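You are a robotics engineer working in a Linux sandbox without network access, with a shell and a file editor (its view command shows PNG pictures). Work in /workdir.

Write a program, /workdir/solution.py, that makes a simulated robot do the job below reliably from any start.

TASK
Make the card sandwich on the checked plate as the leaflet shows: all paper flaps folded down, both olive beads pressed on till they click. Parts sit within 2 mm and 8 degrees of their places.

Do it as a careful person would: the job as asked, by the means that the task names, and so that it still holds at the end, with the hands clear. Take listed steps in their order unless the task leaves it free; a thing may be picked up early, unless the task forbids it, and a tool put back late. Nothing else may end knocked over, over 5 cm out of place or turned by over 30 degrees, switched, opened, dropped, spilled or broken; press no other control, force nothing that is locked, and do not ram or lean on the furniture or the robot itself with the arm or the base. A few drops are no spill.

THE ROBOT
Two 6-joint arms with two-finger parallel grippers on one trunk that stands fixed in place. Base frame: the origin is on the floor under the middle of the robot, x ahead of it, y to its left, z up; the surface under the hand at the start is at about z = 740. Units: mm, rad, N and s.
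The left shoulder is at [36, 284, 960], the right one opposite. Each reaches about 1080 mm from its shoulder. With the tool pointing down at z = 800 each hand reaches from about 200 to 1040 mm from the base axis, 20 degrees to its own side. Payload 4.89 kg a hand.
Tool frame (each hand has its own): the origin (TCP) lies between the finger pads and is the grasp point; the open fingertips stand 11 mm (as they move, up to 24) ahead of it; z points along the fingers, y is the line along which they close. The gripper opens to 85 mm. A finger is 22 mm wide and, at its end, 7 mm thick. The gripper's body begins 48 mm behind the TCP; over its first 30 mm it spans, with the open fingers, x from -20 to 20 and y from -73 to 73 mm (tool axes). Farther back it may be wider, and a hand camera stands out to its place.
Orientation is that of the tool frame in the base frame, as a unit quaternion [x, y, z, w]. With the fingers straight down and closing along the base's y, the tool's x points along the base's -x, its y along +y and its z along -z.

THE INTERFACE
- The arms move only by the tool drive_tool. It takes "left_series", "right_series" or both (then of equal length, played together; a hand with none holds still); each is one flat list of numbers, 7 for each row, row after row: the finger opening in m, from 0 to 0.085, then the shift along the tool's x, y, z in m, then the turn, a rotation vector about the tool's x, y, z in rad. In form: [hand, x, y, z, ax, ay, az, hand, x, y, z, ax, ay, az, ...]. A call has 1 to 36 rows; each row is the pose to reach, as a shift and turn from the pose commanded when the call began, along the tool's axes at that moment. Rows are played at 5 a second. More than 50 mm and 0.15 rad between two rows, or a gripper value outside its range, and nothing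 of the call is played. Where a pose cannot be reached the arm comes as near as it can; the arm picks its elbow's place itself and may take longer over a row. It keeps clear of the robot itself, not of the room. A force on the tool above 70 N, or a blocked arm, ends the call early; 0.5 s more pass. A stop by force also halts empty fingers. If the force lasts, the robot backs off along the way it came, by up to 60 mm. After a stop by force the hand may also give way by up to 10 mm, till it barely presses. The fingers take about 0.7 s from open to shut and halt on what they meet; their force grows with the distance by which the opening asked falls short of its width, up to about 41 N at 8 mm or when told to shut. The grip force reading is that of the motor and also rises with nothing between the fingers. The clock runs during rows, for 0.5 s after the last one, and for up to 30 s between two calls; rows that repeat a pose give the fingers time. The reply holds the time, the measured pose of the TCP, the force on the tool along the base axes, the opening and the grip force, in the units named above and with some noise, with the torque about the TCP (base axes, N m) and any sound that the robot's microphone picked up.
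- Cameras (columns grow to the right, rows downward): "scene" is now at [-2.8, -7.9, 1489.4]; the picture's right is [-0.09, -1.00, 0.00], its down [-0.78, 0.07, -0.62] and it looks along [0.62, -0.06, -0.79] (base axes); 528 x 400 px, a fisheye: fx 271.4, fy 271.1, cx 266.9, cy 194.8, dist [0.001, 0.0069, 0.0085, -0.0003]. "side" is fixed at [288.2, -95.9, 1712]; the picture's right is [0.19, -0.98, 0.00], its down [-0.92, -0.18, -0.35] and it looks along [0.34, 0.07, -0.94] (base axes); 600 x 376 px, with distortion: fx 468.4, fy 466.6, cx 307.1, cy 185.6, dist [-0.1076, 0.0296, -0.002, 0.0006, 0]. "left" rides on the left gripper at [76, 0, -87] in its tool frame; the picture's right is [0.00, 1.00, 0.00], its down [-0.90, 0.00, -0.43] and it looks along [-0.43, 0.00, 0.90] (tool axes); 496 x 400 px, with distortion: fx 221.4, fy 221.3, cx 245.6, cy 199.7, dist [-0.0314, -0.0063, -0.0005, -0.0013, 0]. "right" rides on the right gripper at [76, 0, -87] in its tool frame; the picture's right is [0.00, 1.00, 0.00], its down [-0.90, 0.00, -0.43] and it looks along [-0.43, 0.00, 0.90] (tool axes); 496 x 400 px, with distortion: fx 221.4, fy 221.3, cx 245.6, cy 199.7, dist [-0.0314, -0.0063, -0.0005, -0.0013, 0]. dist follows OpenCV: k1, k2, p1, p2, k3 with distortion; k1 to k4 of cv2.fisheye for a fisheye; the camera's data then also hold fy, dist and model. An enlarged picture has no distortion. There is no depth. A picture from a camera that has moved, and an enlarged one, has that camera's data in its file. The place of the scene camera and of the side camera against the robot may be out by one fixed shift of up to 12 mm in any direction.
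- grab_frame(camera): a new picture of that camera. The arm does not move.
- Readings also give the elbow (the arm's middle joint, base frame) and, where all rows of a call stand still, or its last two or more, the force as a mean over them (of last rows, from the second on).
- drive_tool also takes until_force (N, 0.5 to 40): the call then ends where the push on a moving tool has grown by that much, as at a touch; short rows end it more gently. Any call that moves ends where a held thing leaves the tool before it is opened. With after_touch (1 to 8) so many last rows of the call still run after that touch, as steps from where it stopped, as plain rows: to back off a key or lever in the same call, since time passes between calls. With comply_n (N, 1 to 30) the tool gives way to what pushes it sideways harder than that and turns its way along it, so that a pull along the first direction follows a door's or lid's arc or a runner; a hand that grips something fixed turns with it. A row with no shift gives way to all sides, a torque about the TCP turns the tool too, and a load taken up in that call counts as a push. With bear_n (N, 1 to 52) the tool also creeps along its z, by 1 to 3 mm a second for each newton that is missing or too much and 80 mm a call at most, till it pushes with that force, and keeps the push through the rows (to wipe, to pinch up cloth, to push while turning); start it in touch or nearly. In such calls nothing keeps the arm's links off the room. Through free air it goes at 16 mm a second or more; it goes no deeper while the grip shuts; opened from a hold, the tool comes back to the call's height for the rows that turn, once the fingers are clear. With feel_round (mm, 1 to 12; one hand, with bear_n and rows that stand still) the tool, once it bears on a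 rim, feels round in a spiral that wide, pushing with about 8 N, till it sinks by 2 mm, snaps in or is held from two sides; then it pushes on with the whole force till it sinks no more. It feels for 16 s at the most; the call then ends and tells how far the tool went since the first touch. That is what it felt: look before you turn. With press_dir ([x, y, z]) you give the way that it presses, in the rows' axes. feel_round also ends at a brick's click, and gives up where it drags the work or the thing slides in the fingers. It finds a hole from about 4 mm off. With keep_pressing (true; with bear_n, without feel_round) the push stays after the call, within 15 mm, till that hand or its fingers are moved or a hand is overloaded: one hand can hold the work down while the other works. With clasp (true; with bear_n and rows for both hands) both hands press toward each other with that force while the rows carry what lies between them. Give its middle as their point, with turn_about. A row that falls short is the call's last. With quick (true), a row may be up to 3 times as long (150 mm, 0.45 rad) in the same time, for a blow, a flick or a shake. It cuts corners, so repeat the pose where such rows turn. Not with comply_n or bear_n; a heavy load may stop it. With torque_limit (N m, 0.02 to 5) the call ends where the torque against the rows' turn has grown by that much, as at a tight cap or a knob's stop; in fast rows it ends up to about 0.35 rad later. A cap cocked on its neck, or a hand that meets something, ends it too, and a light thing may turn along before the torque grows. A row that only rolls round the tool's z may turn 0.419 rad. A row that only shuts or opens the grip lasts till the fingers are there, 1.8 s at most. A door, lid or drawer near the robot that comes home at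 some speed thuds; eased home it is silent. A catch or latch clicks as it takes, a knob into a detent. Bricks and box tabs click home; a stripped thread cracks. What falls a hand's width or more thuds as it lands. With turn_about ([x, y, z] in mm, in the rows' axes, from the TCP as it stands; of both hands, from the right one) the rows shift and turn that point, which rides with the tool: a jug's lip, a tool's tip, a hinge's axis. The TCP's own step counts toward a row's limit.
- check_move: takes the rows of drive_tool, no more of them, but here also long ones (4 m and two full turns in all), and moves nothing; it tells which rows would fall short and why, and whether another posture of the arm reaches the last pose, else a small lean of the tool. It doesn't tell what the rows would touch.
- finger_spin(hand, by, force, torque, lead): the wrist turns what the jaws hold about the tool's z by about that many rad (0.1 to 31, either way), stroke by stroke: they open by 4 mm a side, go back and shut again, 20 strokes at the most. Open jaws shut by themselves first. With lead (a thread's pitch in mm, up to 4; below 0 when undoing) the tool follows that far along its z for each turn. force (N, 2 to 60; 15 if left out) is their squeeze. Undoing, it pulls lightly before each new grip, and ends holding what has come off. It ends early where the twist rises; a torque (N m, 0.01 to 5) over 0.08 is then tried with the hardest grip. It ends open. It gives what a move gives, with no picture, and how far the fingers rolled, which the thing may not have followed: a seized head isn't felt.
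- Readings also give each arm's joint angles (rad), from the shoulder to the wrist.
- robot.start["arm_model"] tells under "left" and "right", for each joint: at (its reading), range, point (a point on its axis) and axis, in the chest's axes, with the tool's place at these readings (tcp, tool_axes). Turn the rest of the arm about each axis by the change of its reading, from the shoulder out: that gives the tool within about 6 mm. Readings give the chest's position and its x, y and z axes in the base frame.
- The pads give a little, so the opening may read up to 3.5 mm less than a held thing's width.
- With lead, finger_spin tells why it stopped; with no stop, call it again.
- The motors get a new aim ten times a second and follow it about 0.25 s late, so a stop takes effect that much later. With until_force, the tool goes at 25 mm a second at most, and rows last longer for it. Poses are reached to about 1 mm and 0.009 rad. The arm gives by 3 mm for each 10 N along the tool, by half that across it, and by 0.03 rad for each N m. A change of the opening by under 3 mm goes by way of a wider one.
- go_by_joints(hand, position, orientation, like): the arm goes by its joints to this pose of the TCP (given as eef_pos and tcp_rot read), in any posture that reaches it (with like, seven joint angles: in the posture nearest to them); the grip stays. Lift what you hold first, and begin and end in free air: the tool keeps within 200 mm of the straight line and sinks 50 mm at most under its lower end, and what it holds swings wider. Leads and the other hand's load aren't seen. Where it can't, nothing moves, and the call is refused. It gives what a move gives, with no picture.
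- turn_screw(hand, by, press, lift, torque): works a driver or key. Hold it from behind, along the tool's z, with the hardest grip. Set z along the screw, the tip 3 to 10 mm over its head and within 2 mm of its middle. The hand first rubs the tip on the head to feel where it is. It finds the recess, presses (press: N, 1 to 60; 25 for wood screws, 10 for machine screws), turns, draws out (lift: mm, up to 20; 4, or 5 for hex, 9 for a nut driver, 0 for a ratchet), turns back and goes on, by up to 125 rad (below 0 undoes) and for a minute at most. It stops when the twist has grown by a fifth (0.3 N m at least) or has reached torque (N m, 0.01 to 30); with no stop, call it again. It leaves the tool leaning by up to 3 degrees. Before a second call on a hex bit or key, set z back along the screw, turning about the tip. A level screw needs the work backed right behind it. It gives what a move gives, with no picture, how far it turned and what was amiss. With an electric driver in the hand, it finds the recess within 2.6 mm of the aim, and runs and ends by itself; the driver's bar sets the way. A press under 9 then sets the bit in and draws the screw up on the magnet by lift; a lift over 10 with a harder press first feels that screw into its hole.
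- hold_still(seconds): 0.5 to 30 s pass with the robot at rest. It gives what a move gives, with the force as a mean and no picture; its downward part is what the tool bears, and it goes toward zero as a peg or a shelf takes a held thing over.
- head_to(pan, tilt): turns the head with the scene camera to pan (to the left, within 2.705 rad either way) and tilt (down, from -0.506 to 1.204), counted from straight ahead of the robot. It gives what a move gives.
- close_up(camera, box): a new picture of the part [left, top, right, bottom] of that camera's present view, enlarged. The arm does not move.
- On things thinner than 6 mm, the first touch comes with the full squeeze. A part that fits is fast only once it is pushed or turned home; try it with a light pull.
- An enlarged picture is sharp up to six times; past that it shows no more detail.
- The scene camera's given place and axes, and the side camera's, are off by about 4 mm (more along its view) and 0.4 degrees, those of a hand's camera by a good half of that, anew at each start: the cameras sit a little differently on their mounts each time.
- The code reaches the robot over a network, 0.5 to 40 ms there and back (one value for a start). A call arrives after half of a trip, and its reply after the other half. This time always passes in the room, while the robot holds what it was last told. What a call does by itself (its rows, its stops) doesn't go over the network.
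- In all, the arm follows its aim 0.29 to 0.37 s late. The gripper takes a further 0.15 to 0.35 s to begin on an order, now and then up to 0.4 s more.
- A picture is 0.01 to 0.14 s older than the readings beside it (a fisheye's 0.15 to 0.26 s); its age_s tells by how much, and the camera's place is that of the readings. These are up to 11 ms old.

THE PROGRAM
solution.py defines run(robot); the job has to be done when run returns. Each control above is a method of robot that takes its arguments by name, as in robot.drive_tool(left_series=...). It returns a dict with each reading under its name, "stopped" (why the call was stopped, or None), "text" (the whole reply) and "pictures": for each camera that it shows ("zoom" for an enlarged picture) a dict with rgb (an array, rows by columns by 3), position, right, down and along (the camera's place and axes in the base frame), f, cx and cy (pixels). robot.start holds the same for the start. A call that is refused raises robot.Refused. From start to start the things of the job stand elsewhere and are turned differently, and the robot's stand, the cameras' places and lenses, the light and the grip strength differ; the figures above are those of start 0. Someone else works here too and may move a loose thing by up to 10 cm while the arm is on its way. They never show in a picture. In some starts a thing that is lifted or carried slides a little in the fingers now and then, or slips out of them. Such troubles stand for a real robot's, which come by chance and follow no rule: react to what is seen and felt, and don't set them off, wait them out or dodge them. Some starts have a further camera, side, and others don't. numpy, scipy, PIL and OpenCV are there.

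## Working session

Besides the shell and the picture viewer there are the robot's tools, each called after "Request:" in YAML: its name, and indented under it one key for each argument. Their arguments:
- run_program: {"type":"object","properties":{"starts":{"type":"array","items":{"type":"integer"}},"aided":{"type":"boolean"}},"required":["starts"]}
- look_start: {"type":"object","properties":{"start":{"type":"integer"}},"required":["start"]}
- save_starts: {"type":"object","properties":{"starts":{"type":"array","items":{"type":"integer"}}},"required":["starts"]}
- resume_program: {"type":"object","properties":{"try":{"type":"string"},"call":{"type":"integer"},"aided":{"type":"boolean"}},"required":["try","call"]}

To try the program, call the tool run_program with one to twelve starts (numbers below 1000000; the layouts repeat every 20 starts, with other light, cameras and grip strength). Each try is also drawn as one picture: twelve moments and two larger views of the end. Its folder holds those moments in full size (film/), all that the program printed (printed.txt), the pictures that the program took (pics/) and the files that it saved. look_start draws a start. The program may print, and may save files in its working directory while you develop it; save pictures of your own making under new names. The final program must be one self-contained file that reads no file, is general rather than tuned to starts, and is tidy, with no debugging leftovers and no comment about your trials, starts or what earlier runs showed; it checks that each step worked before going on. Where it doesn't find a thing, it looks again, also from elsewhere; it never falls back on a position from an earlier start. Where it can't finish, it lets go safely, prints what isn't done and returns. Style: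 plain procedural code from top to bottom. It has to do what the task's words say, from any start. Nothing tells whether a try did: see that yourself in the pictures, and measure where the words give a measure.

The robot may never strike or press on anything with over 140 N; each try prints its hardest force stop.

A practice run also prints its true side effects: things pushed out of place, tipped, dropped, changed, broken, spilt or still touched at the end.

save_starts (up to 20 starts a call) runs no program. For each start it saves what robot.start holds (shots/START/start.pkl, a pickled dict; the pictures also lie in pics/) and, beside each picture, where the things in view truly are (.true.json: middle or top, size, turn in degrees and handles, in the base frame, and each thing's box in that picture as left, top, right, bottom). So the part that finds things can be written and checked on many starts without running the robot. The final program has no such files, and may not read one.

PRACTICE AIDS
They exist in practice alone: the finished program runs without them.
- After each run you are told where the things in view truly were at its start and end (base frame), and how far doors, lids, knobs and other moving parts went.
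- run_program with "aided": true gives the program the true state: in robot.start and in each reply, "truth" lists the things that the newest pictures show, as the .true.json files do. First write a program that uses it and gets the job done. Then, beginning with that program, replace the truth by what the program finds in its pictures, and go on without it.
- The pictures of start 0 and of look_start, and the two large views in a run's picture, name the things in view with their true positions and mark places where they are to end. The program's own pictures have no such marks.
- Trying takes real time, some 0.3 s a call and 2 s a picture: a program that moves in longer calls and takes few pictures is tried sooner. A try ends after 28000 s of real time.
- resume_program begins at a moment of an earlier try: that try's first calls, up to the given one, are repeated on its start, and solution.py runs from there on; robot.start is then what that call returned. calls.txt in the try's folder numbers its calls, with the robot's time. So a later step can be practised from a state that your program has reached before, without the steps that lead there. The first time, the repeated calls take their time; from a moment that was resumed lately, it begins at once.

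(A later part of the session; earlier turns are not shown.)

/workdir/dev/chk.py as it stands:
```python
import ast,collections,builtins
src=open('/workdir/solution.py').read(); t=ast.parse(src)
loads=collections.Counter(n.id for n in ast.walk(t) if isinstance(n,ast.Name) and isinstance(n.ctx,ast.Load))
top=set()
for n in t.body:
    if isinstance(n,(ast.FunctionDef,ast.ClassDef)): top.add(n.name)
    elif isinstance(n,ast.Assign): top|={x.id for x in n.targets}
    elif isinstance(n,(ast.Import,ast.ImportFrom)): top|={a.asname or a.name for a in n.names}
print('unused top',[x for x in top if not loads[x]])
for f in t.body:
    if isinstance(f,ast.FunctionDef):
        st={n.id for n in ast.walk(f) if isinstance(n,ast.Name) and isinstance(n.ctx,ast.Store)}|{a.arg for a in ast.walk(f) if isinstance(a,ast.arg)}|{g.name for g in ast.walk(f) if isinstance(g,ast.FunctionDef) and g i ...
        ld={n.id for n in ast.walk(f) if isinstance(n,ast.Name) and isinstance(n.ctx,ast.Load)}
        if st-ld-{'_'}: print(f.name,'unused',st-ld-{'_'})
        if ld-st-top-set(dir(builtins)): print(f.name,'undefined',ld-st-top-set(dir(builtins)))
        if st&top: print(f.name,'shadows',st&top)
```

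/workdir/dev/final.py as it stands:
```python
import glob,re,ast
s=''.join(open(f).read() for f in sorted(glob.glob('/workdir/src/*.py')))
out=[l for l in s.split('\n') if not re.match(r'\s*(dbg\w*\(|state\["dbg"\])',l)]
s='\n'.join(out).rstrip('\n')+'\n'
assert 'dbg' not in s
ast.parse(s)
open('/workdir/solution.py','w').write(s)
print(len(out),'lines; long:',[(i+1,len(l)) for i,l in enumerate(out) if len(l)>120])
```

```bash
cd /workdir; awk '/===== seeded/,/===== bead left/' runs/049_start131/log.txt | cut -c1-210 | sed 's/array//g; s/  */ /g; s/stopped.*grown//' | head -70
```

```text
[426] ===== seeded bread
[426] CHECKPOINT seeded 279
[435] holes [3.67]
[435] card seeded bread [ 646.05 -159.66 765.39] [ 644.95 -160.04 769.23]
[435] match 0.959
[435] lean [0. 0. 0.]
[435] shows (([ 0.19, -0.33, 0.22, -0.34], dtype=float32), np.float32(-0.23)) [('seeded bread', 0.02), ('bacon', 0.36)]
[440] call {'until_force': 8} r [ 648.2 -159.9 801.2] [ 0.23 -0.11 -0. ] tip 786.2 F [0.9, 0.2, 0.4] op 73.1 0.1 []
[440] again [(1.78, ([-0.05, 0.19, 0. ]))]
[443] call {'until_force': 4} r [ 645.7 -159.9 770.5] [ 0.23 -0.11 -0. ] tip 755.5 F [0.1, 0.1, 0.0] op 73.1 0.1 []
[446] grip r [ 646.2 -159.9 773.9] [ 0.23 -0.11 0. ] tip 754.3 F [0.8, -0.4, 0.6] op 56.4 21.2 []
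[446] held [1.26 0. 4.66] [(([-0.27, 0.25, 0.02]), ([0.35, 0.22]))]
[450] held [0.99 0.25 4.68] [(([-0.96, 0.01, 0.09]), ([-1.2 , 0.32]))]
[450] track 1.5 [-0.1 -0.32 0. ] 0.961 47 47
[451] call {'until_force': 6} r [615.5 -35.5 834.8] [ 0.23 -0.46 0.34] tip 815.2 F [0.8, 0.7, -0.7] op 56.7 21.1 []
[453] call {'until_force': 4} r [615.4 -33.6 831.3] [ 0.23 -0.46 0.34] tip 811.7 F [0.3, 0.5, 0.3] op 56.7 20.5 stopped in row 7 (right hand): the force on the tool changed by as much as was asked; the []
[454] held [0.03 0.26 6.91] [(([-0.14, 0.26, -1.99]), ([-0.02, -0.01]))]
[454] track 1.5 [0.24 0.28 0. ] 0.989 48 46
[455] call {'until_force': 6} r [615.2 -34.7 835.8] [ 0.23 -0.46 0.34] tip 816.2 F [0.7, -0.2, -0.9] op 56.7 20.2 []
[458] call {'until_force': 4} r [614.7 -35.6 828. ] [ 0.23 -0.34 0.34] tip 808.4 F [0.1, -0.1, -0.2] op 56.7 21.3 stopped in row 9 (right hand): the force on the tool changed by as much as was asked; the []
[459] held [-0.11 0.52 3.61] [(([ 0.16, -0.38, 1.58]), ([ 0.02, -0.03]))]
[459] track 1.5 [-0.25 -0.19 0. ] 0.988 47 45
[460] call {'until_force': 6} r [615.1 -34. 835.3] [ 0.23 -0.46 0.34] tip 815.7 F [1.5, 0.1, 0.1] op 56.7 21.3 []
[462] call {'until_force': 4} r [615. -33.6 830.3] [ 0.23 -1.03 -0.23] tip 810.7 F [-0.7, 0.5, -0.3] op 56.7 21.5 stopped in row 6 (right hand): the force on the tool changed by as much as was asked; the []
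[463] held [0.04 0.15 5.91] [(([ 0.05, 0.37, -0.53]), ([ 0.06, -0.44]))]
[463] track 1.5 [-0.04 0.19 0. ] 0.861 45 45
[464] call {'until_force': 6} r [615.4 -33.6 835.8] [ 0.23 -0.46 -0.23] tip 816.2 F [0.1, 0.0, 0.1] op 56.7 21.0 []
[467] call {'until_force': 4} r [614.8 -35.6 828.3] [ 0.23 -0.46 -0.23] tip 808.7 F [0.2, -0.2, -0.2] op 56.7 21.4 stopped in row 9 (right hand): the force on the tool changed by as much as was asked; the []
[468] held [0.09 0.52 3.91] [(([-0.11, -0.1 , 0.72]), ([-0.1 , 0.69]))]
[468] track 1.5 [0.29 0.12 0. ] 0.848 43 41
[469] call {'until_force': 6} r [615.4 -34.9 835.2] [ 0.23 -0.92 -0.23] tip 815.6 F [0.5, -0.2, -0.1] op 56.7 20.8 []
[471] call {'until_force': 4} r [615. -34.5 829.8] [ 0.23 -0.92 -0.23] tip 810.2 F [0.6, 0.6, 0.0] op 56.7 21.0 stopped in row 7 (right hand): the force on the tool changed by as much as was asked; the []
[478] call {'until_force': 3} r [ 647.1 -159.8 776.3] [-0.11 0. -0.11] tip 756.7 F [-0.6, -0.6, -0.3] op 56.7 20.6 stopped in row 15 (right hand): the force on the tool changed by as much as was asked; th
[484] follow 0.069 [-0.91 -0.81 0. ] 0.015
[484] track 2.5 [-0.07 -0.47 0. ] 0.814 67 67
[484] on stack False 1.002
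[487] holes [3.75]
[487] card seeded bread [ 644.95 -160.04 769.23] [ 648.55 -159.97 769.04]
[487] match 0.963
[487] lean [0. 0. 0.]
[487] shows (([ 0.19, -0.33, 0.22, -0.34], dtype=float32), np.float32(-0.23)) [('seeded bread', 0.02), ('bacon', 0.36)]
[492] call {'until_force': 8} r [ 647.8 -160.3 800.6] [ 0. -0. -0.11] tip 785.5 F [0.4, -0.2, 0.5] op 72.9 0.1 []
[492] again [(1.8, ([-0.05, 0.36, 0. ]))]
[496] call {'until_force': 4} r [ 650. -160. 770.2] [ 0. -0. -0.11] tip 755.1 F [-0.3, 0.1, 0.1] op 72.9 0.1 []
[498] grip r [ 649.2 -160.7 774.1] [ 0. -0. 0.23] tip 754.6 F [0.4, -0.5, 0.5] op 56.8 20.5 []
[498] held [ 0.65 -0. 5.06] [(([0.28, 0.31, 0.15]), ([1.12, 0.1 ]))]
[502] held [0.93 0.31 5.21] [(([-0.09, 0.06, -0.02]), ([-0.07, -0.05]))]
[502] track 1.5 [-0.24 0.25 0. ] 0.864 43 42
[503] call {'until_force': 6} r [615.7 -35.1 836.6] [ 0.23 -0.23 1.95] tip 817.1 F [0.2, 0.1, -1.1] op 56.8 21.2 []
[505] call {'until_force': 4} r [614.3 -33.2 828.1] [ 0.23 -0.23 1.95] tip 808.6 F [1.5, 0.0, -0.2] op 56.8 21.5 stopped in row 8 (right hand): the force on the tool changed by as much as was asked; the []
[506] held [0.84 0.36 3.71] [(([-0.01, 0.49, 1.23]), ([-0.08, 0.17]))]
[506] track 1.5 [0.01 0.14 0. ] 0.83 42 41
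[508] call {'until_force': 6} r [614.7 -35.4 835.8] [ 0.23 -0.23 1.95] tip 816.3 F [0.2, -0.9, 0.1] op 56.8 21.2 []
[510] call {'until_force': 4} r [616.4 -35. 822.9] [ 0.23 -0.23 1.95] tip 803.4 F [-0.8, 0.9, 1.4] op 56.8 21.0 []
[515] follow 0.061 [-0.06 -0.79 0. ] 0.014
[515] track 2.5 [ 0.07 -0.13 0. ] 0.816 56 55
[515] on stack True 0.013
[515] CHECKPOINT beads 348
[515] ===== bead left
```

```bash
cd /workdir; grep CHECKP runs/049_start141/log.txt | tr '\n' ' '; echo; grep CHECKP runs/049_start140/log.txt | tr '\n' ' '; echo; awk '/===== cheese/,/again/' runs/049_start144/log.txt | cut -c1-210 | sed 's/array//g; s/  */ /g' | head -40
```

```text
[52] CHECKPOINT pale 36 [132] CHECKPOINT lettuce 93 [171] CHECKPOINT ham 115 [209] CHECKPOINT cheese 137 [244] CHECKPOINT onion 159 [276] CHECKPOINT dark 180 [339] CHECKPOINT bacon 215 [377] CHECKPOINT tomato 237 [407] CHECKPOINT egg 258 [438] CHECKPOINT seeded 279 [472] CHECKPOINT beads 300 
[52] CHECKPOINT pale 36 [129] CHECKPOINT lettuce 93 [165] CHECKPOINT ham 115 [202] CHECKPOINT cheese 137 [237] CHECKPOINT onion 159 [268] CHECKPOINT dark 180 [327] CHECKPOINT bacon 215 [363] CHECKPOINT tomato 237 [392] CHECKPOINT egg 258 [422] CHECKPOINT seeded 279 [455] CHECKPOINT beads 300 
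[209] ===== cheese
[209] CHECKPOINT cheese 137
[215] holes [1.41, 1.44, 1.72, 1.5, 1.46]
[215] card cheese [759.55 371.36 765.02] [728.31 346.77 770.35]
[215] match 0.378
[215] lean False
[221] holes [1.53, 1.56, 1.27]
[221] card cheese [759.55 371.36 765.02] [754.62 346.71 778.5 ]
[221] match 0.341
[221] lean False
[228] holes [1.69, 1.39, 1.66, 1.71, 1.33, 2.02]
[228] card cheese [759.55 371.36 765.02] [752.69 365.39 781.89]
[228] match 0.303
[228] lean False
[250] holes [1.21, 1.47, 1.33, 1.83, 1.56, 1.43]
[250] card cheese [759.87 371.11 765.02] [728.05 347.01 770.87]
[250] match 0.35
[250] lean False
[256] holes [1.39, 1.62, 1.31, 1.5, 1.25]
[256] card cheese [759.87 371.11 765.02] [754.59 346.61 778.49]
[256] match 0.359
[256] lean False
[264] holes [1.73, 1.4, 1.73, 1.77, 1.44, 2.04]
[264] card cheese [759.87 371.11 765.02] [752.82 365.46 781.44]
[264] match 0.305
[264] lean False
[274] holes [3.69, 2.42, 2.14]
[274] card cheese [ 734.18 -260.08 765.02] [ 732.47 -260.32 766.54]
[274] match 0.823
[274] lean [0. 0. 0.]
[274] shows (([ 0.21, -1.09, 0.21, -1.08], dtype=float32), np.float32(-0.27)) [('cheese', 0.01), ('lettuce', 0.54)]
[280] call {'until_force': 8} r [ 732.9 -260.6 801.3] [-0.26 0.2 13.89] tip 785.3 F [-1.1, -0.3, -0.3] op 70.4 0.1 []
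[280] again [(1.84, ([-0.06, -0.07, 0. ]))]
```

```bash
cd /workdir; awk '/===== bead left/,0' runs/049_start141/log.txt | cut -c1-170 | sed 's/array//g; s/  */ /g' | grep -v "call\|press\|track" | head -50; python - <<'E'
import glob,re,collections
n=collections.Counter(); s=collections.Counter()
for f in glob.glob('/workdir/runs/0[34]*/log.txt'):
    cur=None; prev=''
    if int(f.split('/')[3][:3])<33: continue
    for l in open(f):
        if '=====' in l: cur=l.split('=====')[1].strip()
        if "until_force': 4" in l and "until_force': 6" in prev:
            n[cur]+=1; s[cur]+='stopped' in l
        prev=l
print({k:(s[k],n[k]) for k in n})
E
```

```text
[472] ===== bead left
[476] blob [542.56 -63.56 765.4 ] [541.79 -56.48 750.8 ] 0.067 [29, 30]
[476] cap [541.71 -56.56 750.13] [-0.08 -0.09 8.83] 0.014
[478] grips [(0, 0, 0.0005), (-15, 0, 0.0012), (15, 0, 0.0014), (-30, 0, 0.0022)]
[482] again None
[490] blob [817.62 -83.21 765.4 ] [820.51 -82. 763.59] 0.422 [33, 34]
[490] cap [820.49 -82.45 762.66] [-0.02 -0.45 8.56] 0.04
[492] grips [(-15, -5, 0.0201), (15, -5, 0.0211), (0, -5, 0.022), (-30, -5, 0.0247)]
[497] again [ 0.31 -0.34]
[504] grip r [815.7 -80.8 780.4] [ -0.13 -0.1 -15.06] tip 756.1 F [-0.5, -0.1, 1.3] op 15.8 41.9 []
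[528] blob [653.55 -24.03 818.9 ] [653.56 -23.23 821.53] 0.024 [35, 35]
[528] cap [653.48 -23.64 819.45] [-0.08 -0.41 7.42] 0.38
[528] ===== bead right
[532] blob [911.7 94.14 765.4 ] [894.99 96.25 785.34] 0.122 [10, 9]
[532] bead [896.17 96.24 784.06 -0.36 0.2 0.92] 1.076 0.89
[548] blob [458.88 -80.02 765.4 ] [454.53 -73.67 750.59] 0.069 [29, 29]
[548] cap [454.59 -73.7 749.95] [ 0.06 -0.03 8.85] 0.076
[550] grips [(0, 0, 0.0025), (15, 0, 0.0026), (30, 0, 0.0027), (45, 0, 0.003)]
[555] again [-0.4 -0.42]
[562] grip r [454.6 -72.8 766. ] [ 0. 0.11 -0. ] tip 741.7 F [1.1, 0.5, 1.1] op 15.3 41.5 []
[580] blob [675.6 -45.92 818.9 ] [675. -45.77 822.72] 0.124 [35, 34]
[580] cap [674.98 -45.86 819.54] [-0.02 -0.09 6.32] 0.165
{'pale bread': (1, 13), 'lettuce': (0, 13), 'ham': (1, 13), 'cheese': (4, 13), 'onion': (1, 13), 'dark bread': (2, 13), 'bacon': (0, 13), 'tomato': (1, 13), 'egg': (1, 13), 'seeded bread': (8, 19)}
```

```bash
cd /workdir/dev; python final.py; python chk.py; cp ../solution.py final_050.py; rm -rf ../src_050; cp -r ../src ../src_050; grep -n "open(\|print(\|pickle\|truth" ../solution.py; grep -n "#" ../solution.py | grep -v -- "-----"
```

```text
1098 lines; long: []
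unused top ['run']
run undefined {'trouble'}
1091:        print(f"Stopped: {trouble}. Not done: {', '.join(steps)}.")
23:ARM_ROOT = np.array([60.0, 420.0, 960.0])  # of the left arm; the right one is opposite
32:CHECK = 9.833  # side of one square of the plate's pattern
33:PIN = np.array([-11.0, 11.0, 0.0])  # the left pin, from the plate's middle; the right one is opposite
39:OVERHANG = 8.0  # how far the fingertips reach below a gripped card
40:LEAFLET_GAP = 175.0  # the leaflet's foot is at least this far behind the plate's middle
41:LEAFLET_LEAN = 0.65  # how far it leans back for each mm of height
44:# The layers in the leaflet's order. Size: x, y and thickness. Skew: turn of the edges against the holes.
45:# Tint: log red/green and log blue/green of the middle, then of the rest of the face.
46:# Crust: log brightness of the flaps against the face. Round: it can be gripped from any side.
59:# Radius and height of the bead's outline about its middle, from the bored end to the red end.
63:# What is known so far: the newest readings, the commanded poses, the calibration and the plate's pose.
720:    # This far back, only its height and a third view tell a bead from the olives printed on the leaflet.
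785:    # Tiles are best held by their near and far edges, where no flap pops over before its turn.
```

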